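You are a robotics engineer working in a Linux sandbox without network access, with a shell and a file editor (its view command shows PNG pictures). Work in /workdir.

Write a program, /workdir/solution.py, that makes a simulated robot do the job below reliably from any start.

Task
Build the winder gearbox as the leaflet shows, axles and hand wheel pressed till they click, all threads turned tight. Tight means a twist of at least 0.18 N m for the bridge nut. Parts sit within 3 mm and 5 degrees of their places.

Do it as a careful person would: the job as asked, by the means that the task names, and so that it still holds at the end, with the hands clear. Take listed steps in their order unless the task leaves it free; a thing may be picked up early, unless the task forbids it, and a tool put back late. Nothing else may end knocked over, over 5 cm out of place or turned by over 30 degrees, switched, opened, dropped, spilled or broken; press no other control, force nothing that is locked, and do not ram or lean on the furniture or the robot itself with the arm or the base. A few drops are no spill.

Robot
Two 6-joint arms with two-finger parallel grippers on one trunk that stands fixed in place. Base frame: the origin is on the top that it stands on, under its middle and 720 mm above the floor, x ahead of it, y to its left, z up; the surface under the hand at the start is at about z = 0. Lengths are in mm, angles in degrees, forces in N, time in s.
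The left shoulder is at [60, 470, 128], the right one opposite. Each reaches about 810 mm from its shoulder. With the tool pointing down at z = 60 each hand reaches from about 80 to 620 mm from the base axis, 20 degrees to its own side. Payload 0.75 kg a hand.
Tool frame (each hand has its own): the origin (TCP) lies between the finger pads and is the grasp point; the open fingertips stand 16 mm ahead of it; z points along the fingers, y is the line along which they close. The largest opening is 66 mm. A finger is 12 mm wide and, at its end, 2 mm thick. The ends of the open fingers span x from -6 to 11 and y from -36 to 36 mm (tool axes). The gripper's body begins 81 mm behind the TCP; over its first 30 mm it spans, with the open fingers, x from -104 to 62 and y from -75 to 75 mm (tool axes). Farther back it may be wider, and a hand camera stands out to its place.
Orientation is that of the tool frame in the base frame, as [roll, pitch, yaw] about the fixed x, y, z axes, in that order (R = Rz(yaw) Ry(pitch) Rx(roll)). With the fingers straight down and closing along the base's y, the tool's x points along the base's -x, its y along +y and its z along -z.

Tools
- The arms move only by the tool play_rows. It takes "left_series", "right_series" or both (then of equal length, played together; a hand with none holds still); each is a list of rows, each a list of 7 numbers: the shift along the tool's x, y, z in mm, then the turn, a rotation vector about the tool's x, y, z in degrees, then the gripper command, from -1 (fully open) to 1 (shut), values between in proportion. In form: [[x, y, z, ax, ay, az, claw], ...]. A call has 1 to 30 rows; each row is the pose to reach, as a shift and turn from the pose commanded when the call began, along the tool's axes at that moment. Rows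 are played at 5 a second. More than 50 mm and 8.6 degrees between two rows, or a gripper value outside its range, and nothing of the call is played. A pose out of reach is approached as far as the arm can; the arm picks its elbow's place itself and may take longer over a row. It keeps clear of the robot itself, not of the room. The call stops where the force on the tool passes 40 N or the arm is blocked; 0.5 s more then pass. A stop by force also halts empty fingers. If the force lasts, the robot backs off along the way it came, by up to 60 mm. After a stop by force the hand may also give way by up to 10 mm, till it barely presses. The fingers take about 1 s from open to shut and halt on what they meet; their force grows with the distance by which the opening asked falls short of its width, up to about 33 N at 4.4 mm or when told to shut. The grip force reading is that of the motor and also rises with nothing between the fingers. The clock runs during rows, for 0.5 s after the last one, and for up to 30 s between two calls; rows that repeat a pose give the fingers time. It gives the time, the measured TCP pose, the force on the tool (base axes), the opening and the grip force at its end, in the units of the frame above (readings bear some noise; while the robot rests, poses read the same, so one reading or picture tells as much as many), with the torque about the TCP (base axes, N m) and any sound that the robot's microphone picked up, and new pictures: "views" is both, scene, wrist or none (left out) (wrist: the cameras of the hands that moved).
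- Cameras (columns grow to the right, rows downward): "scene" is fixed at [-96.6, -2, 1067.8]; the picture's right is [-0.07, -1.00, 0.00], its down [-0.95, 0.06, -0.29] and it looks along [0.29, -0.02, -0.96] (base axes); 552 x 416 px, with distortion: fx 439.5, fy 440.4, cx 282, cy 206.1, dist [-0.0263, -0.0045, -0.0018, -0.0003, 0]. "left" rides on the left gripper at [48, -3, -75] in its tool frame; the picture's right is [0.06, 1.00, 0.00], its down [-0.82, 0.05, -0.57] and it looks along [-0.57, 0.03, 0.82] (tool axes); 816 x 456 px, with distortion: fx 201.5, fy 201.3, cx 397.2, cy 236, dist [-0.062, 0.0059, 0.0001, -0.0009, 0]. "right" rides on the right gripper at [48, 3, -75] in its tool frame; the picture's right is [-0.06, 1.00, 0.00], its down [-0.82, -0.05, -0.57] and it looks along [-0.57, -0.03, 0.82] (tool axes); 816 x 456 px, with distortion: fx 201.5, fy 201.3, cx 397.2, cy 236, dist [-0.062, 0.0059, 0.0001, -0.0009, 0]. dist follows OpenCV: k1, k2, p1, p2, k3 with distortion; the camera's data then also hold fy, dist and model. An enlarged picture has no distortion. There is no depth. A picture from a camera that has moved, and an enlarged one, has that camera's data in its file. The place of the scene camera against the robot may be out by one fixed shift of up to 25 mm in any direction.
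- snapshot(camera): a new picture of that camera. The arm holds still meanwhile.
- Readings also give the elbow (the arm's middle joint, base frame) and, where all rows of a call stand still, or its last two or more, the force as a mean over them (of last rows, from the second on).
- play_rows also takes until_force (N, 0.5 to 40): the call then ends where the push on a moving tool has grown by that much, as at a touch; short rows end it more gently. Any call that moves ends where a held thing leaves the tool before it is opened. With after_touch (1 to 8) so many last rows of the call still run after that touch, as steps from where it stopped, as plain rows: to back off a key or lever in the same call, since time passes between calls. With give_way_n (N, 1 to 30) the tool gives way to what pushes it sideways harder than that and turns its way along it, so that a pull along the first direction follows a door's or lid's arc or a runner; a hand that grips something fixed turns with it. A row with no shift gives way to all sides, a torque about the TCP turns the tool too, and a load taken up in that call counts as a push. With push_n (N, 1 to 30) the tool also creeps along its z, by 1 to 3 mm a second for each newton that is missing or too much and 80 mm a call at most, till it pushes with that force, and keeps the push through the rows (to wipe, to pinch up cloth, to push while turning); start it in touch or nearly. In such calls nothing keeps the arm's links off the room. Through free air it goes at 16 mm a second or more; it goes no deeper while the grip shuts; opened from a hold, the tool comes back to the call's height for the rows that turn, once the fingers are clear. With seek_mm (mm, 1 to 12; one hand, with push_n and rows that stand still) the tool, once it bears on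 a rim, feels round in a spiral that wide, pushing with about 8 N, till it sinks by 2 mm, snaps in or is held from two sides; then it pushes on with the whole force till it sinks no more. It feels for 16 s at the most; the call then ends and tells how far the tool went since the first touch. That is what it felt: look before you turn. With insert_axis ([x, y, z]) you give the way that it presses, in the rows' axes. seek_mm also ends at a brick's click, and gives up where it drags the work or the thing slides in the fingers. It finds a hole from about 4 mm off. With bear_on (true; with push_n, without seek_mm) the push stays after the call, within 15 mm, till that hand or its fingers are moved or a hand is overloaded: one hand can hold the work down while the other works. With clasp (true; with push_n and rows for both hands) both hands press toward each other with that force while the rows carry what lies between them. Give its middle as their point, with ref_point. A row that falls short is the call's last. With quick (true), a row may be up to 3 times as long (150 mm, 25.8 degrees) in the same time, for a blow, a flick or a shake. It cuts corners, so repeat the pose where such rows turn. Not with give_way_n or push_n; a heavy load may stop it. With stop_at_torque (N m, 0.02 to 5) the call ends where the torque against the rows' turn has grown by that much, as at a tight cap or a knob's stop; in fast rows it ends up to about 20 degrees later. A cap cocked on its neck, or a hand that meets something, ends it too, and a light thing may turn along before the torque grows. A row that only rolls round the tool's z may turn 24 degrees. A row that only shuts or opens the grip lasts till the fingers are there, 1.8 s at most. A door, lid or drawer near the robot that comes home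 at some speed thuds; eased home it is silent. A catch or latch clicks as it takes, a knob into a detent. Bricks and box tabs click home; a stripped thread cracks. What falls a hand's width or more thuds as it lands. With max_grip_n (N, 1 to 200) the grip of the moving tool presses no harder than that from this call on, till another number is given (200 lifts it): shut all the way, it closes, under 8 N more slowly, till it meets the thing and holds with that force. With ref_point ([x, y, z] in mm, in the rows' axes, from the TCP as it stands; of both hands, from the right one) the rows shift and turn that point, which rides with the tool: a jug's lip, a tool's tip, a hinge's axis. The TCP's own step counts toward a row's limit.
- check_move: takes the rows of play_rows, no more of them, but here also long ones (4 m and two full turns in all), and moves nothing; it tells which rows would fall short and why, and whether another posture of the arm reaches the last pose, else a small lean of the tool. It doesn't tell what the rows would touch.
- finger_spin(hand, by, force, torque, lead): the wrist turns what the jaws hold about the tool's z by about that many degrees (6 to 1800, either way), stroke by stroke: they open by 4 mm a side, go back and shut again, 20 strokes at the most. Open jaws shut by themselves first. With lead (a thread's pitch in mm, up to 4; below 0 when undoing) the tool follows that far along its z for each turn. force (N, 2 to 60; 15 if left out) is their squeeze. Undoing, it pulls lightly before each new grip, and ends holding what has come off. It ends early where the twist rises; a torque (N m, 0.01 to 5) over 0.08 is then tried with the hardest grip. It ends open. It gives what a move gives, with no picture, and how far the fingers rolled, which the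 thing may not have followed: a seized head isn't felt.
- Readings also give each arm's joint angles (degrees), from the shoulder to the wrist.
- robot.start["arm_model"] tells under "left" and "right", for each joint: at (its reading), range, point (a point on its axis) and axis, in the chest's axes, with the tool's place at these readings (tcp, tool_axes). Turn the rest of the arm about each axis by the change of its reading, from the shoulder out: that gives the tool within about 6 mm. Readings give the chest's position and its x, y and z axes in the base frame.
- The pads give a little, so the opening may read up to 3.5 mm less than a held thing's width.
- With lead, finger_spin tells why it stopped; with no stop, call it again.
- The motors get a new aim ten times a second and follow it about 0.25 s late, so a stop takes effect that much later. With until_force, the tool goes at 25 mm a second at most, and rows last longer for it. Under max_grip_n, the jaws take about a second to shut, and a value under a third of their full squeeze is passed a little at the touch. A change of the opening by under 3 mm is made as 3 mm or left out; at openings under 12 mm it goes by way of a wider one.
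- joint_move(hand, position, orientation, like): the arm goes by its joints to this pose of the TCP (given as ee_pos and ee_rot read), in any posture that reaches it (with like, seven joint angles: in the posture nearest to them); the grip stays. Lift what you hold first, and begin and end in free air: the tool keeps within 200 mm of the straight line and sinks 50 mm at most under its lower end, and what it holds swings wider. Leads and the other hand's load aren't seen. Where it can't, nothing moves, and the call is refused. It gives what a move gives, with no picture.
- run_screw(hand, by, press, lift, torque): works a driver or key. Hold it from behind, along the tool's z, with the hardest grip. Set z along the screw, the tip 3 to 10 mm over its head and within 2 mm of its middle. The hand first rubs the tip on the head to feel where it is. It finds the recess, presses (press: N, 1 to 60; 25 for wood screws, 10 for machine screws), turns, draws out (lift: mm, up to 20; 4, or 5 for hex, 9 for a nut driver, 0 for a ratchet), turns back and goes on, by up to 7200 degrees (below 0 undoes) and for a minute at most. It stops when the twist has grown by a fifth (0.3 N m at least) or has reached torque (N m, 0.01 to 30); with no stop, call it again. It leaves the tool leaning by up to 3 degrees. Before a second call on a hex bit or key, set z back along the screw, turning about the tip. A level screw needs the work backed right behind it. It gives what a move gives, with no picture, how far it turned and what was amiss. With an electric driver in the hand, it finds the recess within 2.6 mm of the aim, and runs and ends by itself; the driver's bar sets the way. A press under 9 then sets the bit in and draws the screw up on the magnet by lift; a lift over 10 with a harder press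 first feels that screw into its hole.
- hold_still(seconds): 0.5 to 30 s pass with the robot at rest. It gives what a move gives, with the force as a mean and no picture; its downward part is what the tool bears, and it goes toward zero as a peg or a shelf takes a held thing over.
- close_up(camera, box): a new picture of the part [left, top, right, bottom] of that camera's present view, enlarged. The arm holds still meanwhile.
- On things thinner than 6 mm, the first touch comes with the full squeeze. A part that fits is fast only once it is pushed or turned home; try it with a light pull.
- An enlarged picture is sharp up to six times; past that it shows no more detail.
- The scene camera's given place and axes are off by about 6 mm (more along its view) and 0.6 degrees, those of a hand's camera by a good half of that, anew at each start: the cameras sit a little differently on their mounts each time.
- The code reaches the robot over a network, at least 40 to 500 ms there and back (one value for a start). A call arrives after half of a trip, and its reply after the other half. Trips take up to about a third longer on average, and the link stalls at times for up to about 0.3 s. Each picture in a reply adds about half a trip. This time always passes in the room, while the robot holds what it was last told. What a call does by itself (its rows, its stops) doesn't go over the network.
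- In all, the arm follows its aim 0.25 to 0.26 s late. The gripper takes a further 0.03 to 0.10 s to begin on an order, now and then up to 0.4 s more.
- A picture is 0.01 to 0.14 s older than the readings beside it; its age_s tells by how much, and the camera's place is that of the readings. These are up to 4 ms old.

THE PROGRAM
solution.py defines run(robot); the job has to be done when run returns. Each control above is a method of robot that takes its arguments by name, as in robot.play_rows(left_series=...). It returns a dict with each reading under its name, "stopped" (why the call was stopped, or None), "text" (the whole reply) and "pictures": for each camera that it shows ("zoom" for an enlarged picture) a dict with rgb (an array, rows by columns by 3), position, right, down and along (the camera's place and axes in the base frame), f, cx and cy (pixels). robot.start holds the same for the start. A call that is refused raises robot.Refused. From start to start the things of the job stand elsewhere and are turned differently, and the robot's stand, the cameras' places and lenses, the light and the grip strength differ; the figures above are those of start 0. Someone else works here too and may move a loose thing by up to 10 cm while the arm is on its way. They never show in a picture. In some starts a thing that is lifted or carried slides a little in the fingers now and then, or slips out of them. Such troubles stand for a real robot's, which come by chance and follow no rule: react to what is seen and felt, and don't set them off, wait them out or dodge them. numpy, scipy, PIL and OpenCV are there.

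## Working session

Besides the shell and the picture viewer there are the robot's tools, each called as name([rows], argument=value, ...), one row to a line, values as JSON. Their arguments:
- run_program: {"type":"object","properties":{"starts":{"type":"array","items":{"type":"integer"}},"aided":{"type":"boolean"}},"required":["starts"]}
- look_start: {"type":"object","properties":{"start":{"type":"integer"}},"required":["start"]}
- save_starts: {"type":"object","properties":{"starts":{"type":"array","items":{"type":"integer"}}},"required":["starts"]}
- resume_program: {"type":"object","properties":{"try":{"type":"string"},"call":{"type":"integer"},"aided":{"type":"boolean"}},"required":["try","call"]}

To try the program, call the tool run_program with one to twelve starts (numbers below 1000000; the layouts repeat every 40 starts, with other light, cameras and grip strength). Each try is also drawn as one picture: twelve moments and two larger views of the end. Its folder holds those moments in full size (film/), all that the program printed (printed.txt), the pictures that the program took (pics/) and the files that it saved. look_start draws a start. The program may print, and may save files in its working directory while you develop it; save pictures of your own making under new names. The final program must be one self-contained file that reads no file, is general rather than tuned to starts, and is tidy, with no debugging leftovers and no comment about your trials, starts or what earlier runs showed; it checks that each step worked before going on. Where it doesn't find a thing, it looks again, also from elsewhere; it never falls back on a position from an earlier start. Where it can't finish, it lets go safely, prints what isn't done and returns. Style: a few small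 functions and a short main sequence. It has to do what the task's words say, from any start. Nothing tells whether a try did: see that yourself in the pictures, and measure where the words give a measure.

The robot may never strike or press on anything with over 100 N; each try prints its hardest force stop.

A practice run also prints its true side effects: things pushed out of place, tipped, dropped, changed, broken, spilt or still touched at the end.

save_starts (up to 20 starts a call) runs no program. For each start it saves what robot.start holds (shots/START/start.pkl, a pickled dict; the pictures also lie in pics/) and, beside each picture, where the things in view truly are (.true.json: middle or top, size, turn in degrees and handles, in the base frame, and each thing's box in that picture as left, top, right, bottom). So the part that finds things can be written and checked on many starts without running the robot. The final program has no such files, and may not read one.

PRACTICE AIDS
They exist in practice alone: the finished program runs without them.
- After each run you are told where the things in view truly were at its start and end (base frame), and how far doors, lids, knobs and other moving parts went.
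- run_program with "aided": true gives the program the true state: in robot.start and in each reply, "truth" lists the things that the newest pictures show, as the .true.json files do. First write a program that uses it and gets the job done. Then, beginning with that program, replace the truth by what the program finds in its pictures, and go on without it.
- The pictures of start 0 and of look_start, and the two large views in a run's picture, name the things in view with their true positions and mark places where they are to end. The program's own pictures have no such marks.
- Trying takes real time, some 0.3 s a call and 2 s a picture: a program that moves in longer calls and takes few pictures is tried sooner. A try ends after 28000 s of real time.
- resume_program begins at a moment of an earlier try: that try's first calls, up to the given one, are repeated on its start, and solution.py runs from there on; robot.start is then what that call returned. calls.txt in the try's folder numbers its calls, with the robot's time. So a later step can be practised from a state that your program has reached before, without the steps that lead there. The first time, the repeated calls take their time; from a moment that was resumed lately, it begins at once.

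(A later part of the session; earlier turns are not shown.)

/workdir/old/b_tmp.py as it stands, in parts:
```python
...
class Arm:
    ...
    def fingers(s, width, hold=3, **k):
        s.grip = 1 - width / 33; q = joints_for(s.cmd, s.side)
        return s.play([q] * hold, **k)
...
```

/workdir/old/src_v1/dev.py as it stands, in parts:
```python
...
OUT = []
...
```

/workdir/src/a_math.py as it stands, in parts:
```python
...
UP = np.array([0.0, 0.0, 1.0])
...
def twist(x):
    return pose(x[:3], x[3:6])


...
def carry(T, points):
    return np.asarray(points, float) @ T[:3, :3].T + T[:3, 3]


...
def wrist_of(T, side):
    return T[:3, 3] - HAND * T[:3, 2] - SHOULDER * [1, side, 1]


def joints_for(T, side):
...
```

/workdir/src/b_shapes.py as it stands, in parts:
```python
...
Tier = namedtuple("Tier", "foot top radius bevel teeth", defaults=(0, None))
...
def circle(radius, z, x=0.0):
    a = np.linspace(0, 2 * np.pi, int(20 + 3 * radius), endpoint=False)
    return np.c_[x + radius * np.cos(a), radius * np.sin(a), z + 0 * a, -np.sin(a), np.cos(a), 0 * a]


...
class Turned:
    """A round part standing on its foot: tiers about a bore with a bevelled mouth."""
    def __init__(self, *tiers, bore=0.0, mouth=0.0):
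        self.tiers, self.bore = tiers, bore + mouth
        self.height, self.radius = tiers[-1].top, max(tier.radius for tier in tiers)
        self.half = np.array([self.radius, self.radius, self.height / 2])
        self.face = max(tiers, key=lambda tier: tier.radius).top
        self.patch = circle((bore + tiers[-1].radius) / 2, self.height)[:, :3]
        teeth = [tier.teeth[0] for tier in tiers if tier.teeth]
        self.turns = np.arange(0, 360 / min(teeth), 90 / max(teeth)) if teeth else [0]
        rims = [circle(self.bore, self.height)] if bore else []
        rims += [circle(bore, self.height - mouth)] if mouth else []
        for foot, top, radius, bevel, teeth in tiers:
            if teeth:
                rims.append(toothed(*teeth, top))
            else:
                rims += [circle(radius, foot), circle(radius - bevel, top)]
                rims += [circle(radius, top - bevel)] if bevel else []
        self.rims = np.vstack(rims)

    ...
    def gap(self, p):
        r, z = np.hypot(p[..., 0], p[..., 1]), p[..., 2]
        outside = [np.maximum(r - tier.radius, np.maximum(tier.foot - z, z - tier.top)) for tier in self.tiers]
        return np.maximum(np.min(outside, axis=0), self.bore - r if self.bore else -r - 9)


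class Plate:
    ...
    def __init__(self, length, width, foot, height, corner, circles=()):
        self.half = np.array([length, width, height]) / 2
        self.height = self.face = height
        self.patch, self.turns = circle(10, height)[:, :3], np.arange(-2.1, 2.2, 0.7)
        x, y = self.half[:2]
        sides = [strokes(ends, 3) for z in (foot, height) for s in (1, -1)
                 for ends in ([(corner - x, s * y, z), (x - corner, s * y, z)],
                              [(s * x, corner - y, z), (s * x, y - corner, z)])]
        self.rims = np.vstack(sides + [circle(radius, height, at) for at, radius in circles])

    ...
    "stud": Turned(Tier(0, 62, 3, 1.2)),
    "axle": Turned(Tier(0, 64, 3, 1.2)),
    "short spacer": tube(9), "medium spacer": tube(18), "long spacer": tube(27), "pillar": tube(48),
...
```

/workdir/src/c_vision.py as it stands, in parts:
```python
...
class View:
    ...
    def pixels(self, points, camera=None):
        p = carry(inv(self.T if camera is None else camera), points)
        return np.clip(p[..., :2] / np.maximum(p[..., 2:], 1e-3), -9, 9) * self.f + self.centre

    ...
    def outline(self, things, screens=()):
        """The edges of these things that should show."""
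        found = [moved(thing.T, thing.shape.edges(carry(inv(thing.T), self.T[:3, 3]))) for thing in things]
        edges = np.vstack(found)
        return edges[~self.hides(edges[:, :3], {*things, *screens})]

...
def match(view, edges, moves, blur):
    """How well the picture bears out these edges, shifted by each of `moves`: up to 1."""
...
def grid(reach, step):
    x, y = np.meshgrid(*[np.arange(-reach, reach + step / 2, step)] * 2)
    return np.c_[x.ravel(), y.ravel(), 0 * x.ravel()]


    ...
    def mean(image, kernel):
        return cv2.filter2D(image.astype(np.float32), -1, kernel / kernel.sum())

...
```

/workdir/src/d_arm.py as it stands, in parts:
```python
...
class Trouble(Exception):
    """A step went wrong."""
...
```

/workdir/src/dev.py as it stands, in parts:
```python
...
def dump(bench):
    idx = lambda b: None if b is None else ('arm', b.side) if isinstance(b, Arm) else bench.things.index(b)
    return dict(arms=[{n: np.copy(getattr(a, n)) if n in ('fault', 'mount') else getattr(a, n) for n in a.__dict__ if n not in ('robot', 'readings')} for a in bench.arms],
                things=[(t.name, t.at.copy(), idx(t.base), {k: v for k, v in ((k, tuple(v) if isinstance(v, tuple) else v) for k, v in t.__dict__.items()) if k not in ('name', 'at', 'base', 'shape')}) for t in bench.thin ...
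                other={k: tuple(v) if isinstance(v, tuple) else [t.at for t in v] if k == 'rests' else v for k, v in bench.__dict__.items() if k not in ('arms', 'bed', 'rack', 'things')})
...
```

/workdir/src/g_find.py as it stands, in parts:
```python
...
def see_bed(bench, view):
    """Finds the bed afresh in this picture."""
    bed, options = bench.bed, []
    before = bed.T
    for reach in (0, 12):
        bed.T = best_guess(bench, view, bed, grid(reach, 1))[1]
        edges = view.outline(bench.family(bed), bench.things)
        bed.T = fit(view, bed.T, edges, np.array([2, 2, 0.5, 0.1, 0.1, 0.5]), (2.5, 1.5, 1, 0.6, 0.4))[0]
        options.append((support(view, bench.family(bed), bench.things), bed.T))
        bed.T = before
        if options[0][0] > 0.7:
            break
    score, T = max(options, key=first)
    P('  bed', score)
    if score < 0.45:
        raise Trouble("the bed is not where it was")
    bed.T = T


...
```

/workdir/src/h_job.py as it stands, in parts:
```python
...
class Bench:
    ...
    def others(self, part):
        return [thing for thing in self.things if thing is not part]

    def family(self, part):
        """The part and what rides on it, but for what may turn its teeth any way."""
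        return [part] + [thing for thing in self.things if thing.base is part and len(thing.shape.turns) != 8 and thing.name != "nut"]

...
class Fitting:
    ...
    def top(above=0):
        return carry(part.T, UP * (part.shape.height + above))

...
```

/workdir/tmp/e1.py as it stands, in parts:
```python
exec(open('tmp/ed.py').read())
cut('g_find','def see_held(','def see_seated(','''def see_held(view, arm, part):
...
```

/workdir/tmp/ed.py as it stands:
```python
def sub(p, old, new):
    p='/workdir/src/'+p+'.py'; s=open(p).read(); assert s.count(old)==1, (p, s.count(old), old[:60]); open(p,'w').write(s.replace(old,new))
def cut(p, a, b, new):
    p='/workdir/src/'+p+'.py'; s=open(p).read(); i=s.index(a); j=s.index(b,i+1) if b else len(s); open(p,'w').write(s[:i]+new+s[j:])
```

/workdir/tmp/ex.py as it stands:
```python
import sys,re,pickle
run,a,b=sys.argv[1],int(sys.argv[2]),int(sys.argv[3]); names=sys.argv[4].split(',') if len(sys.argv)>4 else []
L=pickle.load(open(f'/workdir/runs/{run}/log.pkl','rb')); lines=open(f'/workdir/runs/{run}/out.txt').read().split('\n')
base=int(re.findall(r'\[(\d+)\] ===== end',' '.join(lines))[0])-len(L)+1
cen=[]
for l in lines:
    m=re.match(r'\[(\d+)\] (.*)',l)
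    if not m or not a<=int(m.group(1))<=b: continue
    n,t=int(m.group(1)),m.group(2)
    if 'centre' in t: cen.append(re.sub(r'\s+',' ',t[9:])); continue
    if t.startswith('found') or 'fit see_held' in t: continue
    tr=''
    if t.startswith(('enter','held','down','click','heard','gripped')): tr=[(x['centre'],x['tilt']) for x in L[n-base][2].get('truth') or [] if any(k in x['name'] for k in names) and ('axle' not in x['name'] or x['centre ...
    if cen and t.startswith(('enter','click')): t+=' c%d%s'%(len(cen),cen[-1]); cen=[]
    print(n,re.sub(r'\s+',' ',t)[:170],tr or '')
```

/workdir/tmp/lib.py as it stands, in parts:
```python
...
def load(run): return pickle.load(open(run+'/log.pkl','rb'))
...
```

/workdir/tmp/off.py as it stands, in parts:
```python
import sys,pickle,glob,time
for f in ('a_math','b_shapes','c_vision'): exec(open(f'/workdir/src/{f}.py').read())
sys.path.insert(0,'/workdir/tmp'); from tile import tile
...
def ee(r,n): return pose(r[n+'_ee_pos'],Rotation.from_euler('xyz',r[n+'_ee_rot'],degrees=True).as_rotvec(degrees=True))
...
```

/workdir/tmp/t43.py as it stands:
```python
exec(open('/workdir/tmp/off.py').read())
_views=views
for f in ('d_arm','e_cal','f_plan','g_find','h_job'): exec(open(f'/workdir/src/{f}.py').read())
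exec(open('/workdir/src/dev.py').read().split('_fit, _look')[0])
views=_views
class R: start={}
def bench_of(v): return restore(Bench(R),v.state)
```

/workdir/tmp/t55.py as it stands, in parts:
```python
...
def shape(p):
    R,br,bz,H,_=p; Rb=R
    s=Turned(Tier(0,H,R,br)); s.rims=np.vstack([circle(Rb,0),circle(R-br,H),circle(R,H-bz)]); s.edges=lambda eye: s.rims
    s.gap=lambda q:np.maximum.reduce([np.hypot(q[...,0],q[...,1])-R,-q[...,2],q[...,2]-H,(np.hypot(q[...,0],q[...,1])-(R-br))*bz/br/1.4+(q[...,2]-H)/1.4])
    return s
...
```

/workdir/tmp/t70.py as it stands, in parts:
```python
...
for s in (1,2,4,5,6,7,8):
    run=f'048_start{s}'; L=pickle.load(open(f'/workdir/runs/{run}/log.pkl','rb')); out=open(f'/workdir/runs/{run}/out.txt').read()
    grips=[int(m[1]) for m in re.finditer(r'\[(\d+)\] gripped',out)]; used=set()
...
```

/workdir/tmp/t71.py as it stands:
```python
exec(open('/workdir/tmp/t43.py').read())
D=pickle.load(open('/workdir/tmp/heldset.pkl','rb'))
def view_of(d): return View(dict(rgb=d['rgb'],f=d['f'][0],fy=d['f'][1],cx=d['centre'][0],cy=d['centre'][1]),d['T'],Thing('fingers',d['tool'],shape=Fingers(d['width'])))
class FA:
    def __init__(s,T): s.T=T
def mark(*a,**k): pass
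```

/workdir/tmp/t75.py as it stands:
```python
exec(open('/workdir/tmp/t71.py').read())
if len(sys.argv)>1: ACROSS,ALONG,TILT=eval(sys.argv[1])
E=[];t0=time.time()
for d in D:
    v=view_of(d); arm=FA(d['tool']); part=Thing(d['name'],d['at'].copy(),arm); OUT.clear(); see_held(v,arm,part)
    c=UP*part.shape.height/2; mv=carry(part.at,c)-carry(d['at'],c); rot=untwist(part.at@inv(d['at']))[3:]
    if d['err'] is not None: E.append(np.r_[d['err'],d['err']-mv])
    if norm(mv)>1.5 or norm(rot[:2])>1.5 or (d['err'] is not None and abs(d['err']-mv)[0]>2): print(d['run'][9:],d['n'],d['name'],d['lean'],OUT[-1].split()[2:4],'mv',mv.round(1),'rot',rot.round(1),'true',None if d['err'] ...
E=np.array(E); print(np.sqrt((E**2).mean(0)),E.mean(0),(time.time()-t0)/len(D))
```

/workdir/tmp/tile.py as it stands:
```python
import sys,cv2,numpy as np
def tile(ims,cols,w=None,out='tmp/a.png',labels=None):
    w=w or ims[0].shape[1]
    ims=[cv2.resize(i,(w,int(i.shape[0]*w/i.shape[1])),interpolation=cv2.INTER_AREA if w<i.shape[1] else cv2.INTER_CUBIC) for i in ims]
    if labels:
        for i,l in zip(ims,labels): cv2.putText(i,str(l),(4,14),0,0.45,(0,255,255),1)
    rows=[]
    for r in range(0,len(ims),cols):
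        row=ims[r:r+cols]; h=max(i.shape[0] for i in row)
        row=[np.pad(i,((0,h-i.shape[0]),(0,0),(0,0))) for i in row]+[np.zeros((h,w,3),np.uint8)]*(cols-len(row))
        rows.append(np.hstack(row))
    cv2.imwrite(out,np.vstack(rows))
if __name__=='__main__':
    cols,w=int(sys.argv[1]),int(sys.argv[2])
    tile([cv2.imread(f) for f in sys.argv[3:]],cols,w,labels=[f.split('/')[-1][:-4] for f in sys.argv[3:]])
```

```bash
cd /workdir && cat tmp/t58.py; python3 tmp/t58.py 048_start2 0 500 526 right | cut -c1-200; python3 tmp/t58.py 048_start2 0 434 446 right | cut -c1-200; python3 tmp/t58.py 048_start7 0 388 404 right | cut -c1-200
```

```text
exec(open('/workdir/tmp/off.py').read())
run,base,a,b,nm=sys.argv[1],int(sys.argv[2]),int(sys.argv[3]),int(sys.argv[4]),sys.argv[5]; side=1 if nm=='left' else -1
L=pickle.load(open(f'/workdir/runs/{run}/log.pkl','rb'))
np.set_printoptions(precision=2,formatter={'float':lambda x:'%6.2f'%x})
q0=None
for n in range(a,b+1):
    c,k,r=L[n-base]
    if c!='play_rows': continue
    q=joints_for(ee(r,nm),side); J=np.array(r[nm+'_joint angles'])
    row=np.array(k[nm+'_series'][-1][:6])
    if q0 is not None:
        cmd=joints_for(tool_at(q0,side)@twist(row),side)-q0
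        print(n,len(k[nm+'_series']),'dcmd',cmd,'dq',q-q0,'dJ',(J-J0)[[0,1,3,4,5,6]],'%.1f'%(r['time']-t0))
    q0,J0,t0=q,J,r['time']
print(q0,norm(wrist_of(tool_at(q0,side),side)))
502 6 dcmd [  0.10   1.34   2.28  -0.20  -2.57   0.31] dq [  0.02   1.29   1.84  -0.19  -2.43   0.33] dJ [  0.00   1.30   1.80  -0.20  -2.50   0.30] 3.3
503 6 dcmd [ -0.00   0.71   2.02   0.19  -2.72  -0.43] dq [  0.01   0.82   2.00  -0.16  -2.74   0.05] dJ [  0.00   0.80   2.00  -0.10  -2.70   0.00] 2.0
504 2 dcmd [ -0.12  -0.60  -0.63   0.17   0.11   0.16] dq [  0.00   0.06  -0.04   0.08   0.39  -0.05] dJ [  0.00   0.10   0.00   0.00   0.30   0.00] 1.2
505 2 dcmd [  0.00  -0.00   0.00   0.22  -0.41   0.00] dq [ -0.03  -0.08   0.09   0.43  -0.28  -0.02] dJ [  0.00   0.00   0.00   0.40  -0.20   0.00] 1.2
506 2 dcmd [  0.00  -0.00   0.00  -0.35  -0.23  -0.00] dq [ -0.01   0.06  -0.11  -0.07  -0.66  -0.05] dJ [  0.00   0.00  -0.10  -0.10  -0.70   0.00] 1.2
507 2 dcmd [  0.00   0.00   0.00  -0.25   0.76   0.00] dq [  0.05   0.01  -0.02  -0.25   0.90   0.06] dJ [  0.00  -0.10   0.00  -0.20   0.90   0.00] 1.2
508 2 dcmd [  0.00   0.00   0.00   0.00  -0.32  -0.00] dq [ -0.01  -0.03   0.01   0.01  -0.18   0.00] dJ [  0.00   0.00   0.00   0.00  -0.20   0.00] 1.2
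509 8 dcmd [  0.00   1.06  -0.04   0.28   0.34  -0.07] dq [ -0.01   0.13   0.03  -0.10  -0.26   0.03] dJ [  0.00   0.20   0.00   0.00  -0.20   0.00] 2.4
510 3 dcmd [ -0.01   0.35   0.45  -0.14  -0.31   0.04] dq [  0.02   0.49  -0.04  -0.04   0.25   0.02] dJ [  0.00   0.50   0.00  -0.10   0.20   0.00] 1.4
511 3 dcmd [  0.02   0.35  -0.13  -0.03   0.25   0.02] dq [ -0.05   0.10  -0.17   0.09   0.27  -0.09] dJ [  0.00   0.10  -0.10   0.00   0.30   0.00] 1.4
512 3 dcmd [ -0.05   0.35  -0.00   0.07   0.24  -0.09] dq [ -0.00  -0.02   0.05   0.00  -0.13   0.01] dJ [  0.00   0.00  -0.10   0.00  -0.10   0.00] 1.4
513 3 dcmd [ -0.00   0.35   0.29  -0.02  -0.17   0.01] dq [  0.00   0.04  -0.07   0.00   0.03  -0.00] dJ [  0.00   0.00   0.10   0.00  -0.10   0.00] 1.4
514 3 dcmd [  0.00   0.35   0.13  -0.02  -0.01  -0.00] dq [  0.03  -0.01   0.02  -0.10  -0.02   0.05] dJ [  0.00   0.00   0.00   0.00   0.10   0.00] 1.4
515 3 dcmd [  0.03   0.35   0.26  -0.11  -0.05   0.05] dq [  0.00   0.00   0.00   0.00   0.00   0.00] dJ [  0.00   0.00   0.00   0.00  -0.10   0.00] 1.4
516 3 dcmd [  0.00   0.35   0.23  -0.02  -0.04  -0.00] dq [  0.00  -0.05   0.08   0.00  -0.13   0.01] dJ [  0.00   0.00   0.00   0.00   0.00   0.00] 1.4
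517 3 dcmd [  0.00   0.35   0.34  -0.02  -0.16   0.01] dq [ -0.00   0.01  -0.01  -0.00   0.10  -0.01] dJ [  0.00   0.00   0.00   0.00   0.10   0.00] 1.5
518 3 dcmd [ -0.00   0.35   0.21  -0.03   0.07  -0.01] dq [  0.00   0.00   0.00   0.00   0.00   0.00] dJ [  0.00   0.00   0.00   0.00   0.00   0.00] 1.4
519 8 dcmd [ -0.02  -5.17  -1.80   0.17   0.21   0.01] dq [ -0.01  -0.73   0.16   0.13   0.28  -0.06] dJ [  0.00  -0.80   0.10   0.10   0.20   0.00] 2.4
520 5 dcmd [  0.33  -0.56  -2.13   0.06   2.53   0.24] dq [  0.04  -0.63  -1.96   0.17   2.21   0.05] dJ [  0.00  -0.60  -2.00   0.10   2.30   0.00] 1.8
521 6 dcmd [ -0.23   2.00   3.08  -0.16  -2.96  -0.29] dq [ -0.01   0.64   1.88  -0.26  -2.46  -0.17] dJ [  0.00   0.50   2.10  -0.10  -2.60  -0.20] 2.0
522 2 dcmd [ -0.07  -0.49  -0.89   0.34   0.20  -0.14] dq [ -0.00  -0.02   0.03   0.12  -0.30  -0.01] dJ [  0.00   0.10   0.00   0.00  -0.30   0.00] 1.2
523 8 dcmd [ -0.00   1.08   0.04  -0.07  -0.06  -0.01] dq [ -0.00   0.09   0.16  -0.10  -0.36  -0.05] dJ [  0.00   0.10   0.00  -0.10  -0.20   0.00] 2.4
524 3 dcmd [ -0.00   0.36   0.63  -0.15  -0.41  -0.05] dq [  0.00   0.49   0.01  -0.04  -0.00   0.01] dJ [  0.00   0.50   0.10   0.00  -0.10   0.00] 1.4
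525 8 dcmd [  0.00  -2.52  -0.48  -0.00   0.06   0.01] dq [ -0.02  -0.89  -0.05  -0.05   0.23  -0.02] dJ [  0.00  -0.90   0.00  -0.10   0.30   0.00] 2.4
526 3 dcmd [ -0.02  -1.34  -4.84  -0.06   6.04   0.02] dq [  0.02  -1.47  -4.42   0.11   5.80  -0.12] dJ [  0.00  -1.50  -4.50   0.20   5.80  -0.10] 1.6
[ 61.42  24.11  75.84  -4.25  79.59  -3.13] 512.3887420775771
435 2 dcmd [  0.00   0.00   0.00  -0.30   0.00  -0.00] dq [ -0.02   0.03  -0.08   0.00   0.04  -0.02] dJ [  0.00   0.00   0.00   0.00   0.00   0.00] 1.3
436 2 dcmd [  0.00   0.00   0.00  -0.27   0.00  -0.00] dq [  0.02  -0.05   0.06  -0.51  -0.13   0.02] dJ [  0.00   0.00   0.00  -0.50  -0.10   0.00] 1.1
437 2 dcmd [  0.00   0.00  -0.00   0.40   0.21   0.00] dq [  0.03   0.04  -0.13   0.41   0.19  -0.07] dJ [  0.00   0.00   0.00   0.40   0.10  -0.10] 1.2
438 2 dcmd [ -0.00   0.00  -0.00  -0.27  -0.00  -0.00] dq [ -0.01  -0.04   0.06  -0.00  -0.01  -0.01] dJ [  0.00   0.00  -0.10   0.00   0.10   0.00] 1.2
439 8 dcmd [  0.03   1.13  -0.05   0.44   0.13  -0.03] dq [ -0.02   0.44   0.01  -0.01   0.16   0.07] dJ [  0.00   0.50   0.00   0.00   0.10   0.00] 2.4
440 3 dcmd [ -0.02   0.35   0.28  -0.04   0.11   0.07] dq [ -0.02   0.15   0.08  -0.01  -0.04  -0.11] dJ [  0.00   0.10   0.10   0.00   0.00   0.00] 1.4
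441 3 dcmd [ -0.02   0.35   0.21  -0.03  -0.06  -0.11] dq [  0.02   0.10   0.02  -0.00   0.39   0.09] dJ [  0.00   0.10   0.10   0.00   0.30   0.00] 1.4
442 3 dcmd [  0.02   0.34   0.19  -0.02   0.36   0.09] dq [ -0.01  -0.03   0.04   0.00  -0.21   0.01] dJ [  0.00   0.00   0.00   0.00  -0.10   0.00] 1.4
443 3 dcmd [ -0.01   0.35   0.27  -0.03  -0.25   0.01] dq [ -0.00   0.08  -0.16   0.21  -0.22  -0.02] dJ [  0.00   0.00  -0.20   0.20  -0.20   0.00] 1.5
444 8 dcmd [ -0.02  -3.48  -0.88   0.31  -0.12  -0.02] dq [ -0.00  -0.77  -0.09   0.02   0.06  -0.01] dJ [  0.00  -0.70   0.00   0.00  -0.10   0.00] 2.4
445 4 dcmd [  0.24  -0.54  -1.82  -0.63   1.80  -0.04] dq [  0.06  -0.62  -1.32  -0.38   1.84  -0.00] dJ [  0.00  -0.60  -1.40  -0.30   2.00   0.00] 1.6
446 5 dcmd [ -0.14   1.81   3.13   0.11  -2.83  -0.06] dq [ -0.04   0.43   1.88  -0.13  -2.51  -0.03] dJ [  0.00   0.40   1.90  -0.20  -2.60   0.00] 1.7
[ 63.59  32.36  69.25  -4.29  78.52  -0.55] 530.1388543367187
390 5 dcmd [  0.28   1.36   2.31   0.04  -2.61   0.29] dq [  0.44   1.73   1.25  -0.04  -2.09   0.43] dJ [  0.30   1.70   1.30   0.00  -2.10   0.40] 2.5
391 5 dcmd [ -0.47   0.78   1.33   0.04  -2.10  -0.30] dq [ -0.01   0.55   1.29   0.02  -2.14  -0.04] dJ [  0.00   0.60   1.30   0.00  -2.20   0.00] 1.6
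392 2 dcmd [  0.18  -0.88  -0.09  -0.14  -0.35  -0.08] dq [ -0.03  -0.04   0.25   0.02  -0.61  -0.05] dJ [  0.00  -0.10   0.20   0.00  -0.60   0.00] 1.0
393 8 dcmd [ -0.03   1.08   0.26   0.02  -0.29  -0.05] dq [  0.04   0.36  -0.08  -0.01  -0.08   0.04] dJ [  0.00   0.30   0.00   0.00  -0.10   0.00] 2.2
394 3 dcmd [  0.04   0.35   0.23   0.01  -0.10   0.04] dq [ -0.01   0.30   0.13  -0.03   0.06  -0.00] dJ [  0.00   0.40   0.10   0.00   0.10   0.00] 1.2
395 3 dcmd [ -0.01   0.35   0.17  -0.03   0.05  -0.00] dq [  0.01   0.02  -0.03   0.00   0.01   0.01] dJ [  0.00   0.00   0.00   0.00   0.00   0.00] 1.2
396 3 dcmd [  0.01   0.35   0.19   0.01  -0.01   0.01] dq [ -0.00  -0.04   0.08  -0.00  -0.03  -0.00] dJ [  0.10   0.00   0.00   0.00   0.00   0.00] 1.2
397 3 dcmd [ -0.00   0.35   0.33   0.01  -0.05  -0.00] dq [ -0.01  -0.01   0.02   0.01  -0.20  -0.02] dJ [  0.00   0.00   0.00   0.00  -0.20   0.00] 1.3
398 3 dcmd [ -0.01   0.35   0.25   0.02  -0.22  -0.02] dq [  0.03  -0.06   0.10  -0.09  -0.15   0.05] dJ [  0.00  -0.10   0.10  -0.10  -0.10   0.00] 1.2
399 3 dcmd [  0.03   0.35   0.37  -0.06  -0.15   0.05] dq [  0.00  -0.03   0.05   0.00  -0.02   0.00] dJ [  0.00   0.00   0.00   0.00   0.00   0.00] 1.2
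400 3 dcmd [  0.00   0.35   0.29   0.02  -0.03   0.00] dq [  0.01   0.03  -0.06   0.00   0.02   0.01] dJ [  0.00   0.00   0.00   0.00  -0.10   0.00] 1.2
401 3 dcmd [  0.01   0.35   0.14   0.03   0.01   0.01] dq [ -0.01   0.02  -0.01  -0.00  -0.01  -0.01] dJ [  0.00   0.00   0.00   0.00   0.00   0.00] 1.2
402 3 dcmd [ -0.01   0.35   0.20   0.00  -0.02  -0.01] dq [  0.01  -0.06   0.08   0.00  -0.02   0.01] dJ [  0.00   0.00   0.00   0.00   0.10   0.00] 1.2
403 8 dcmd [  0.02  -5.45  -1.73  -0.14  -0.02  -0.00] dq [ -0.07  -0.51  -0.23   0.01   0.44  -0.07] dJ [ -0.10  -0.60  -0.10   0.00   0.40   0.00] 2.2
404 5 dcmd [ -0.02   0.17  -3.44   0.33   3.80   0.24] dq [  0.02  -0.22  -2.75  -0.02   3.17   0.05] dJ [  0.00  -0.20  -2.70   0.00   3.10   0.00] 1.7
[ 57.03  28.08  72.69   0.49  81.26  -3.44] 521.0801136898646
```

```bash
cd /workdir && cat > tmp/t76.py <<'EOF'
exec(open('/workdir/tmp/t43.py').read())
import re
D=[]
for s in (1,2,5,6,7,8):
    run=f'048_start{s}'; out=open(f'/workdir/runs/{run}/out.txt').read()
    for v in views(run):
        if v.who!='press': continue
        m=re.findall(r'press (axle|hand wheel) (\S+)',out[:out.index('[%d] '%v.n)])[-1]
        D.append(dict(run=run,n=v.n,name=m[0],x=float(m[1]),T=v.T,tool=v.tool,rgb=(v.rgb-8).astype(np.uint8),f=v.f,centre=v.centre,width=v.fingers.shape.width,state=v.state,truth=v.truth))
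pickle.dump(D,open('/workdir/tmp/pressset.pkl','wb')); print(len(D))
EOF
python3 tmp/t76.py
cat > tmp/e2.py <<'EOF'
exec(open('tmp/ed.py').read())
sub('h_job','len(thing.shape.turns) != 8 and thing.name != "nut"]','len(thing.shape.turns) == 1]')
sub('h_job','''        return [part] + [thing for thing in self.things if thing.base is part and len(thing.shape.turns) == 1]''','''        return [part] + [thing for thing in self.things if thing.base is part and not thing.shape.toothed]''')
sub('b_shapes','''        self.turns = np.arange(0, 360 / min(teeth), 90 / max(teeth)) if teeth else [0]
''','''        self.toothed = bool(teeth)
        self.turns = np.arange(0, 360 / min(teeth), 90 / max(teeth)) if teeth else [0]
''')
sub('b_shapes','''        self.patch, self.turns = circle(10, height)[:, :3], np.arange(-2.1, 2.2, 0.7)
''','''        self.patch, self.turns, self.toothed = circle(10, height)[:, :3], np.arange(-2.1, 2.2, 0.7), False
''')
sub('g_find','if score < 0.45:\n        raise Trouble("the bed','if score < 0.3:\n        raise Trouble("the bed')
EOF
python3 tmp/e2.py
cat > tmp/t77.py <<'EOF'
exec(open('/workdir/tmp/t71.py').read())
D=pickle.load(open('/workdir/tmp/pressset.pkl','rb')); F=[]
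def top_of(bench,view,part):
    foot=part.place; top=carry(part.T,UP*part.shape.height)
    edges=view.outline([part],bench.others(part)); edges=edges[edges[:,2]>top[2]-8]
    moves=grid(8,.4); sc=match(view,edges,moves,.4); pen=sc-norm(moves,axis=1)*0.01; i=pen.argmax()
    return moves[i],sc[i],sc[norm(moves,axis=1)<1.3].max(),edges
for d in D:
    if d['name']!='axle': continue
    v=view_of(d); v.state=d['state']; b=bench_of(v); OUT.clear()
    try: see_bed(b,v)
    except Trouble: print('nobed'); continue
    part=[t for t in b.things if t.name=='axle' and t.base is b.bed and abs(t.at[0,3]-d['x'])<1][0]
    mv,sc,s0,e=top_of(b,v,part)
    tb=[t for t in d['truth'] if t['name']=='gearbox bed']; tr=[t for t in d['truth'] if t['name']=='gear axle']
    c=carry(part.T,UP*32)-carry(b.bed.T,UP*39); t=min(tr,key=lambda t:norm(np.array(t['centre'])-tb[0]['centre']-c)) if tr and tb else None
    print(d['run'][9:],d['n'],d['x'],OUT[-1][-9:],mv[:2].round(1),'%.2f %.2f'%(sc,s0),len(e),t and (t['tilt'],(np.array(t['centre'])-tb[0]['centre']-c).round(1)))
    if norm(mv)>1.2:
        uv=v.pixels(e[:,:3]); c=uv.mean(0); h=70
        im=(255*((v.rgb[...,::-1]-8)/255)**.6).astype(np.uint8); im=cv2.getRectSubPix(im,(2*h,2*h),tuple(map(float,c))); k=300/(2*h); im=cv2.resize(im,(300,300),interpolation=cv2.INTER_CUBIC)
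        for u in (uv-c+h)*k: cv2.circle(im,(int(u[0]),int(u[1])),1,(0,0,255),-1)
        for u in (v.pixels(e[:,:3]+mv)-c+h)*k: cv2.circle(im,(int(u[0]),int(u[1])),1,(0,255,0),-1)
        f=f"/workdir/tmp/p{d['run'][9:]}_{d['n']}.png"; cv2.imwrite(f,im); F.append(f)
os.system('python3 tmp/tile.py 5 300 '+' '.join(F))
EOF
python3 tmp/t77.py
```

```text
63
1 252 36.35  bed 0.80 [0. 0.] 0.59 0.59 51 (0, array([0.8, 0.3, 1. ]))
2 231 0.0  bed 0.74 [-0.4  0.4] 0.72 0.72 50 (0, array([-2., 36., -0.]))
2 259 36.35  bed 0.78 [0. 0.] 0.51 0.51 51 (0, array([ 0.2, -0.7,  0. ]))
2 306 72.7  bed 0.75 [0.  0.4] 0.43 0.43 51 (0, array([ 0.2, -0.3,  0. ]))
2 369 -36.35  bed 0.70 [-0.4 -0.8] 0.75 0.75 51 (1, array([-1.1, -0.3,  0. ]))
2 402 0.0  bed 0.69 [ 0.4 -1.6] 0.78 0.71 51 (0, array([-2., 36., -0.]))
2 430 36.35  bed 0.72 [-0.4 -2. ] 0.73 0.60 51 (2, array([ 0.2, -1.7, -0. ]))
2 487 72.7  bed 0.83 [-0.4 -0.8] 0.79 0.79 51 (1, array([ 0.2, -1.3, -0.1]))
2 501 72.7  bed 0.86 [-0.4  0. ] 0.77 0.77 51 (0, array([ 0.2, -0.3, -0. ]))
2 528 36.35  bed 0.80 [-0.8 -3.2] 0.66 0.63 50 (1, array([ 0.1, -0.7, -0. ]))
5 96 72.7  bed 0.66 [-1.6  6. ] 0.54 0.03 51 (5, array([-0.4,  2.8,  1. ]))
5 131 72.7  bed 0.66 [-4.4  2.4] 0.42 0.18 51 (5, array([-1.5,  0.8,  1. ]))
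5 282 0.0  bed 0.77 [-0.4  0. ] 0.76 0.76 50 (0, array([-0., -0., -0.]))
5 312 36.35  bed 0.64 [0.4 0.4] 0.54 0.54 51 (5, array([ -8.8, -33.6,   1. ]))
5 439 0.0  bed 0.77 [0. 0.] 0.77 0.77 51 (0, array([-0.,  0., -0.]))
5 478 36.35  bed 0.69 [-0.4 -1.6] 0.65 0.60 50 (0, array([ 8.3, 35.4, -0. ]))
5 589 72.7  bed 0.78 [1.2 0.4] 0.77 0.77 51 (1, array([ 0.4, -0.2,  1. ]))
5 601 72.7  bed 0.79 [-0.4  0. ] 0.79 0.79 51 (0, array([ 0.4, -0.2, -0. ]))
5 625 36.35  bed 0.59 [-3.6 -3.2] 0.64 0.13 50 (0, array([ -7.8, -35.6,  -0. ]))
nobed
nobed
5 706 72.7  bed 0.76 [-0.4  0. ] 0.70 0.70 51 (0, array([ 0.4, -0.2, -0. ]))
5 732 72.7  bed 0.81 [-0.4  0. ] 0.81 0.81 51 (0, array([ 0.4, -0.2, -0. ]))
5 759 36.35  bed 0.60 [-3.2 -2.8] 0.64 0.28 50 (0, array([ -7.8, -35.6,  -0. ]))
6 239 36.35  bed 0.69 [-0.4  0. ] 0.61 0.61 51 (0, array([-0.1, -0.4, -0.1]))
6 269 72.7  bed 0.69 [-0.4  0. ] 0.57 0.57 51 (0, array([-0.2,  0.3, -0.2]))
6 322 -36.35  bed 0.74 [-0.4 -0.8] 0.64 0.64 51 (1, array([ 0. , -0.7,  0.1]))
6 389 36.35  bed 0.67 [0.4 1.6] 0.81 0.75 51 (2, array([ 0.9,  0.6, -0. ]))
6 482 72.7  bed 0.78 [0. 0.] 0.80 0.80 51 (0, array([-0.2, -0.7, -0.1]))
6 494 72.7  bed 0.77 [0.4 0. ] 0.79 0.79 50 (0, array([-0.2, -0.7, -0.1]))
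6 515 36.35  bed 0.63 [ 1.6 -0.8] 0.74 0.62 51 (2, array([ 0.9, -0.4, -0. ]))
7 209 0.0  bed 0.77 [ 0.  -0.4] 0.62 0.62 51 (0, array([ 0., -0.,  1.]))
7 296 0.0  bed 0.64 [-4.4 -1.6] 0.54 -0.01 51 (4, array([-2., -1., -0.]))
7 330 0.0  bed 0.67 [-4.  -1.2] 0.51 0.00 51 (4, array([-1., -0., -0.]))
7 363 36.35  bed 0.73 [ 0.  -0.4] 0.58 0.58 51 (0, array([ 0. ,  0.2, -0. ]))
7 389 -36.35  bed 0.55 [ 0.  -0.4] 0.62 0.62 51 (0, array([ 1. , -0.2, -0. ]))
7 413 72.7  bed 0.71 [0.4 0. ] 0.52 0.52 51 (0, array([ 3. , 36.5,  0. ]))
7 436 -72.7  bed 0.73 [0.4 0.4] 0.52 0.52 51 (0, array([ 1.9, -0.4, -0. ]))
7 478 36.35  bed 0.73 [0.  0.4] 0.58 0.58 51 (0, array([0. , 0.2, 0. ]))
7 506 72.7  bed 0.66 [-5.2 -3.2] 0.53 0.45 51 (0, array([ 3. , 36.5,  0. ]))
7 559 -36.35  bed 0.48 [ 0.  -0.4] 0.69 0.69 51 (0, array([ 1. , -0.2, -0. ]))
7 619 36.35  bed 0.70 [ 0.  -1.2] 0.75 0.75 51 (1, array([ 0. , -0.8,  0. ]))
7 681 72.7  bed 0.73 [ 0.  -0.8] 0.81 0.81 51 (3, array([ 4. , 36.5,  0. ]))
7 693 72.7  bed 0.76 [0. 0.] 0.79 0.79 51 (3, array([ 3.9, 36.5,  0. ]))
7 708 36.35  bed 0.68 [ 0.8 -2.8] 0.65 0.46 51 (2, array([1. , 0.2, 0. ]))
7 786 0.0  bed 0.90 [0.4 0.4] 0.98 0.98 25 (1, array([ 1., -0., -0.]))
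8 219 0.0  bed 0.76 [-0.4  0.4] 0.53 0.53 51 (0, array([ 1., 36., -0.]))
8 257 36.35  bed 0.74 [0.4 0. ] 0.56 0.56 51 (0, array([-0.3, -0.7,  0. ]))
8 305 72.7  bed 0.75 [0.4 0.4] 0.41 0.41 51 (0, array([-0.5, -0.3, -0. ]))
8 386 -36.35  bed 0.72 [ 0.  -0.4] 0.72 0.72 51 (0, array([ 0.4, -0.3, -0. ]))
8 418 0.0  bed 0.66 [-0.4  0. ] 0.61 0.61 51 (0, array([ 1., 36., -0.]))
8 455 36.35  bed 0.68 [ 0.8 -1.2] 0.65 0.60 51 (2, array([ 0.7, -0.7, -0. ]))
8 465 36.35  bed 0.73 [-0.4 -0.4] 0.66 0.66 51 (0, array([-0.2, -0.7, -0. ]))
8 487 72.7  bed 0.79 [-0.4 -0.4] 0.51 0.51 51 (0, array([-0.5, -0.3, -0.1]))
8 511 0.0  bed 0.66 [1.6 0.4] 0.63 0.61 50 (0, array([ 1., 36., -0.]))
8 546 72.7  bed 0.81 [0.4 0. ] 0.78 0.78 51 (1, array([-0.6, -0.3, -0.1]))
8 557 72.7  bed 0.85 [0. 0.] 0.79 0.79 51 (0, array([-0.6, -0.3, -0.1]))
8 585 36.35  bed 0.68 [-2.  -3.2] 0.63 0.59 51 (1, array([-1.3,  0.3, -0. ]))
```

View /workdir/tmp/a.png

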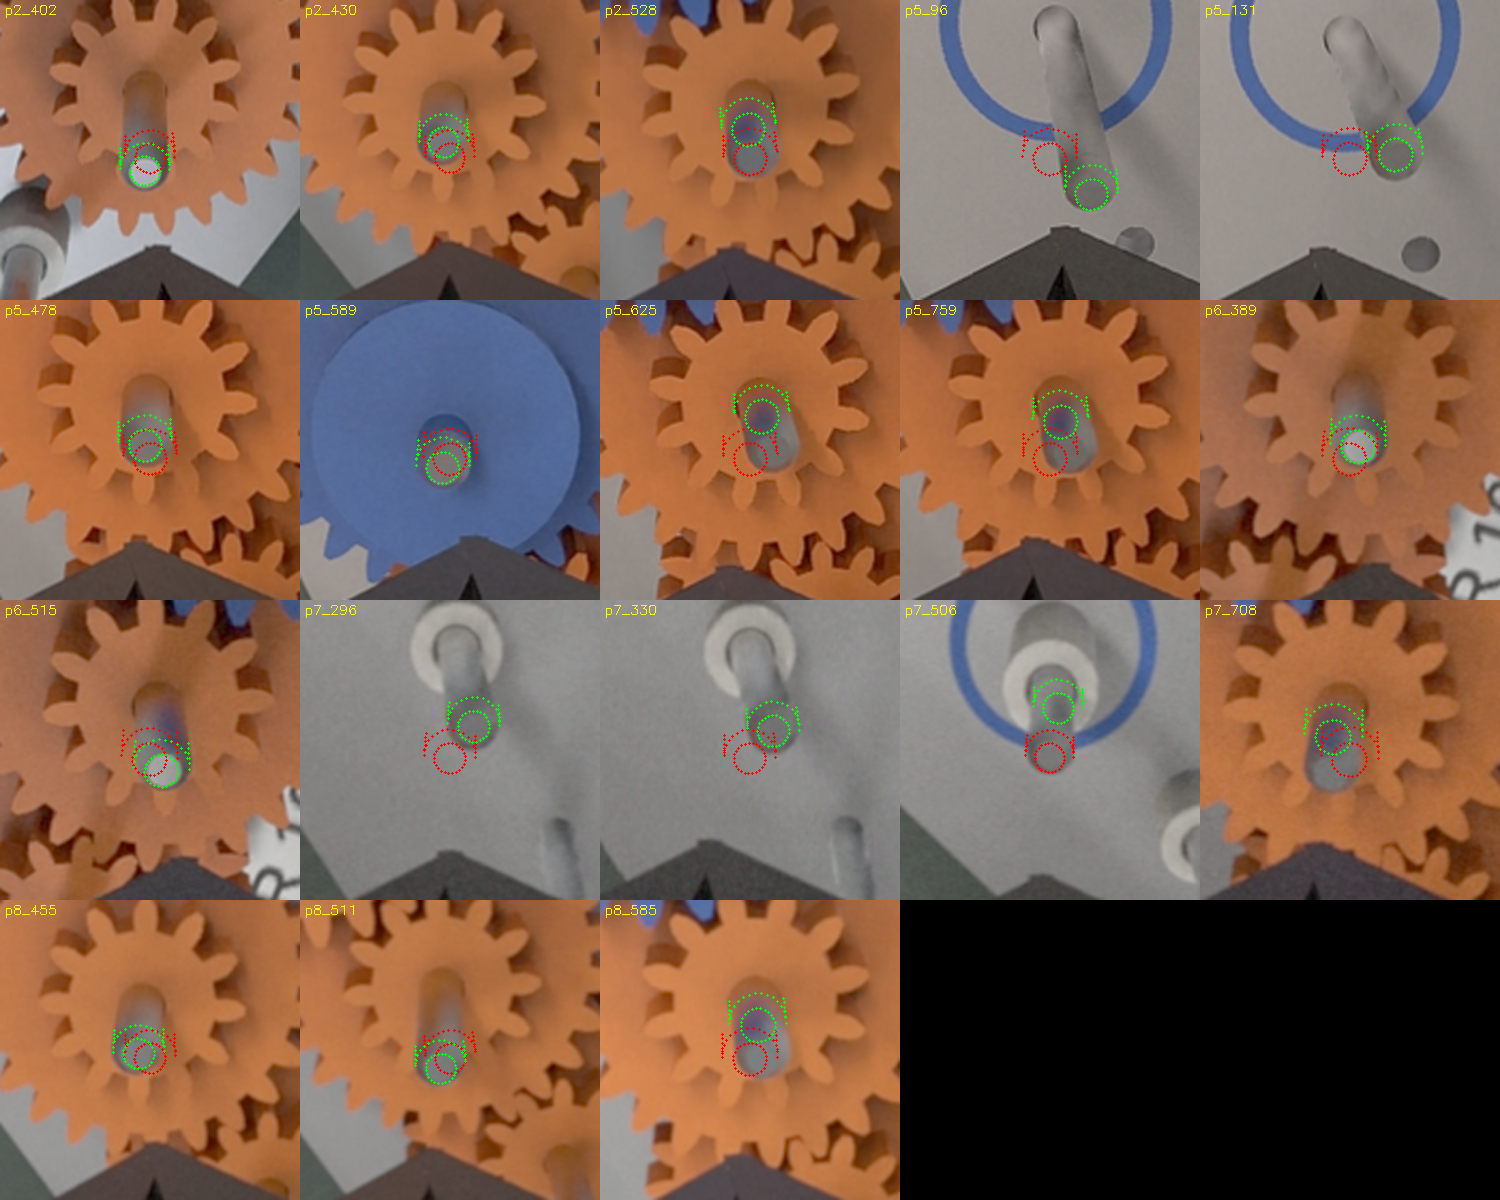

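```bash
cd /workdir && cat > tmp/e3.py <<'EOF'
exec(open('tmp/ed.py').read())
sub('b_shapes','''        outside = [np.maximum(r - tier.radius, np.maximum(tier.foot - z, z - tier.top)) for tier in self.tiers]
''','''        outside = [np.max([r - radius, foot - z, z - top, (r - radius + z - top + bevel) / 2], axis=0)
                   for foot, top, radius, bevel, _ in self.tiers]
''')
sub('b_shapes','"axle": Turned(Tier(0, 64, 3, 1.2)),','"axle": Turned(Tier(1.2, 64, 3, 1.2)),')
EOF
python3 tmp/e3.py; python3 tmp/t75.py; python3 tmp/t77.py | awk '{print $1,$2,$3,$6,$7,$8,$9,$10,$11,$12,$13}' | paste - - | column -t | cut -c1-170
```

```text
1 90 axle 0 ['0.64', '0.61'] mv [ 0.2 -0.  -1. ] rot [-0.1 -0.  -0. ] true [ 2.5 -1.5 -1.2]
1 172 axle 16 ['0.56', '0.52'] mv [ 0.2 -0.1 -1. ] rot [-0. -0.  0.] true [ 2.3 -0.3 -2.1]
1 274 axle 8 ['0.52', '0.56'] mv [ 0.2 -0.1  1. ] rot [-0.   0.1  0. ] true [ 2.5 -0.8 -0.8]
2 121 axle 24 ['0.59', '0.48'] mv [-1.7 -0.2  1. ] rot [-0.  -0.1 -0. ] true [-3.1  1.   1.3]
4 82 axle 24 ['0.60', '0.60'] mv [-0.3  0.  -0.1] rot [ 0.1  0.  -0. ] true [ 2.5 -0.7 -2.1]
4 110 axle -8 ['0.37', '0.31'] mv [3.5 0.1 1. ] rot [ 0. -0.  0.] true None
4 268 axle 0 ['0.61', '0.46'] mv [ 2.2 -0.  -1. ] rot [0. 3. 0.] true [ 0.7 -1.  -0.8]
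5 78 axle 24 ['0.73', '0.62'] mv [-2.3  0.  -0. ] rot [ 0.1 -0.  -0. ] true [-2.5  1.9 -1.2]
5 230 axle -8 ['0.50', '0.41'] mv [ 1.7 -0.1  1.1] rot [ 0.2 -3.   0.1] true [ 0.7 -0.2  0.6]
5 803 pillar 0 ['0.75', '0.73'] mv [ 0.8 -0.1 -0. ] rot [0. 0. 0.] true [-3.5  0.4  1.9]
7 158 axle 0 ['0.56', '0.54'] mv [-0.2 -0.  -0. ] rot [0.2 0.1 0. ] true [ 2.   0.2 -1.5]
7 182 axle 24 ['0.62', '0.54'] mv [-1.7  0.1 -1. ] rot [ 0.3  0.  -0.1] true [-1.3  2.  -0.7]
8 78 axle 24 ['0.53', '0.47'] mv [-1.6  0.   0. ] rot [ 0.  0. -0.] true [-1.4 -0.9  0.6]
[1.08 1.03 1.11 1.   1.03 1.04] [ 0.18 -0.09  0.24  0.09 -0.05  0.13] 0.17835628595508513bash: column: command not found
```

View /workdir/tmp/a.png

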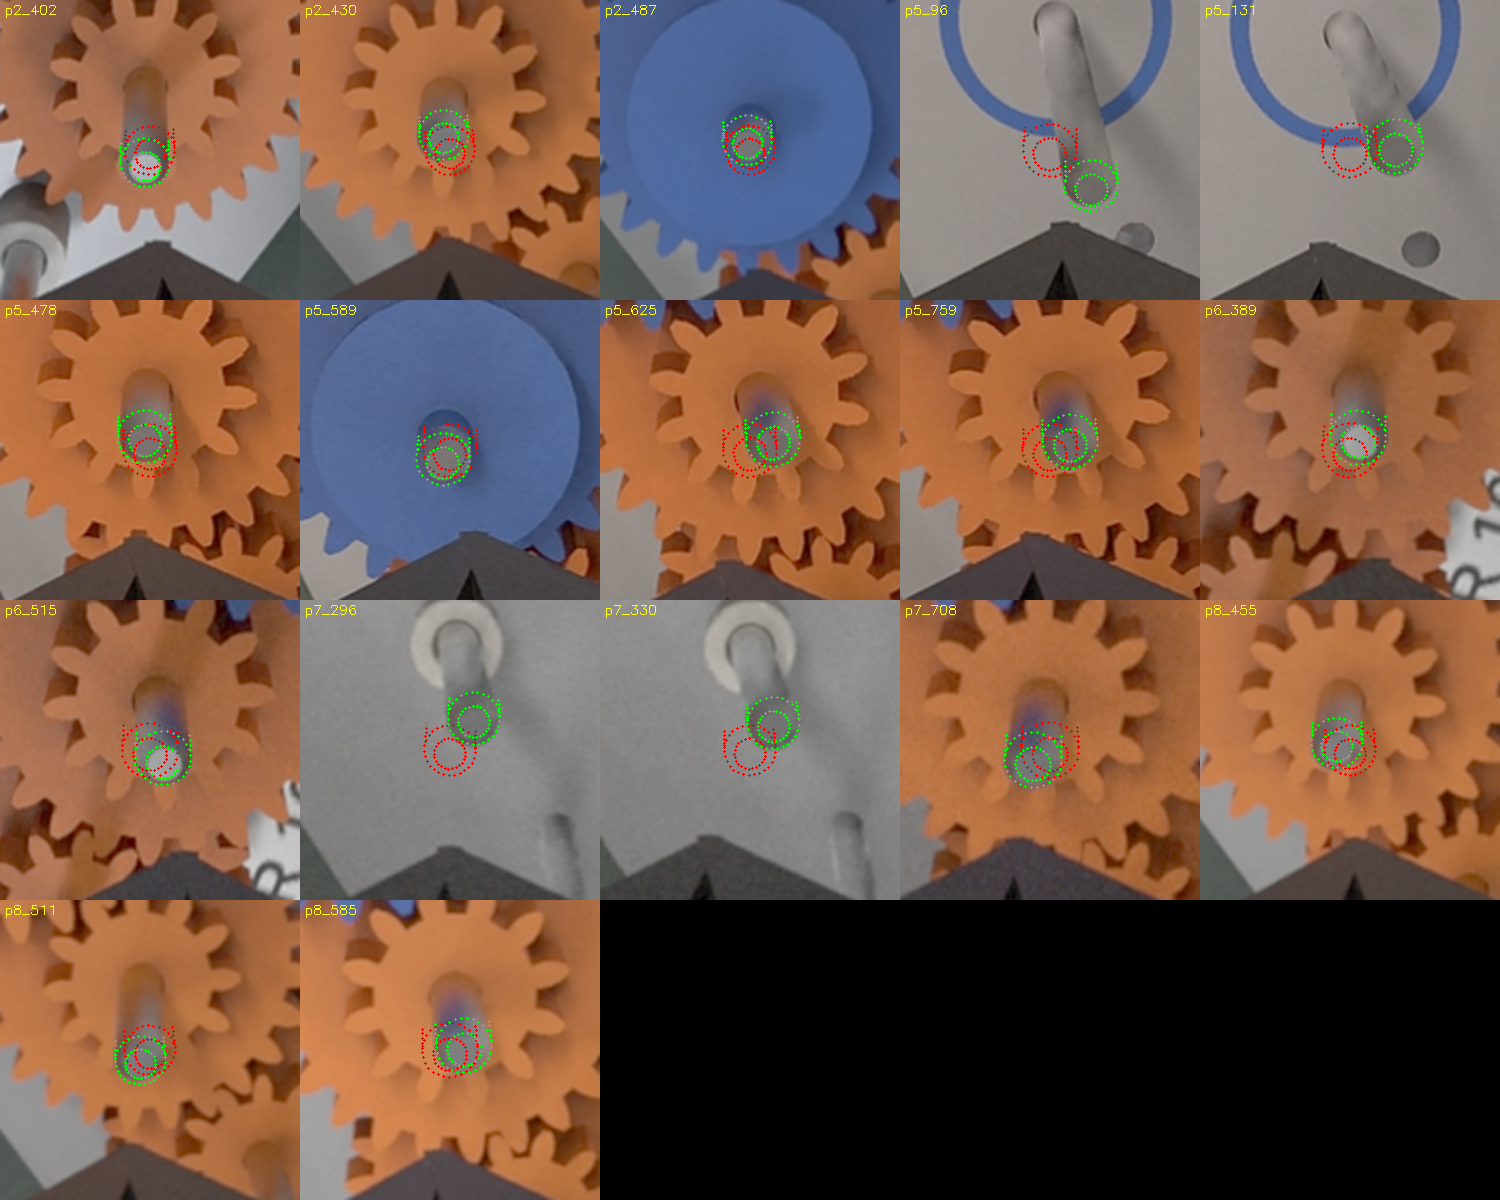

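```bash
cd /workdir && python3 tmp/ex.py 048_start6 400 452 output | cut -c1-160; python3 - <<'EOF'
exec(open('/workdir/tmp/off.py').read())
L=pickle.load(open('/workdir/runs/048_start6/log.pkl','rb'))
for n in (421,422,423):
    c,k,r=L[n]; print(n,c,len(k.get('left_series',[])),r['left_ee_pos'],r['left_joint angles'],[l for l in r['text'].split('\n') if 'reach' in l])
c,k,r=L[423]; T0=ee(L[422][2],'left')
for row in k['left_series']:
    T=T0@twist(np.array(row[:6])); print(T[:3,3].round(0),joints_for(T,1).round(0),norm(wrist_of(T,1)).round(0))
EOF
```

```text
400 ===== Step(name='output gear', x=72.7, z=43, entry=70) t 650.70 
400 move output gear [ 122.2 -307.37 0. ] 0.62 right (0, 165, 255) False 
403  fit locate 328 0.77 [-0.52 0.23 0.38 0.15] 
405  fit locate 327 0.73 [-0.29 0.27 -0.23 0.01] 
407 gripped 28.40 [ 0.24 -0.22 12.64] [([116.0, -307.0, 10.0], 0)]
412 held 0.68 0.68 [-0.01 -0.06 -0.15] [ 0.23 -0.09 -0.08] [([88.0, 52.0, 29.0], 1)]
417 move output gear [95. 50. 0.] 0.01 left (0, 105, 105) True 
420  fit locate 329 0.84 [-0.12 0.25 0.38 0.46] 
422  fit locate 324 0.80 [ 0.19 0.02 -0.25 -0.06] 
423 TROUBLE the left arm does not reach 
448 ===== Step(name='output gear', x=72.7, z=43, entry=70) t 746.70 
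448 move output gear [94.35 51.77 0. ] 0.01 left (0, 105, 105) True 
451  fit locate 330 0.84 [-0.08 0.15 0.35 0.49] 
421 play_rows 8 [95.8, 53.6, 44.0] [86.7, 20.1, 0.0, 99.0, -3.8, 62.0, 14.0] []Traceback (most recent call last):
  File "<stdin>", line 4, in <module>
KeyError: 'left_ee_pos'
```

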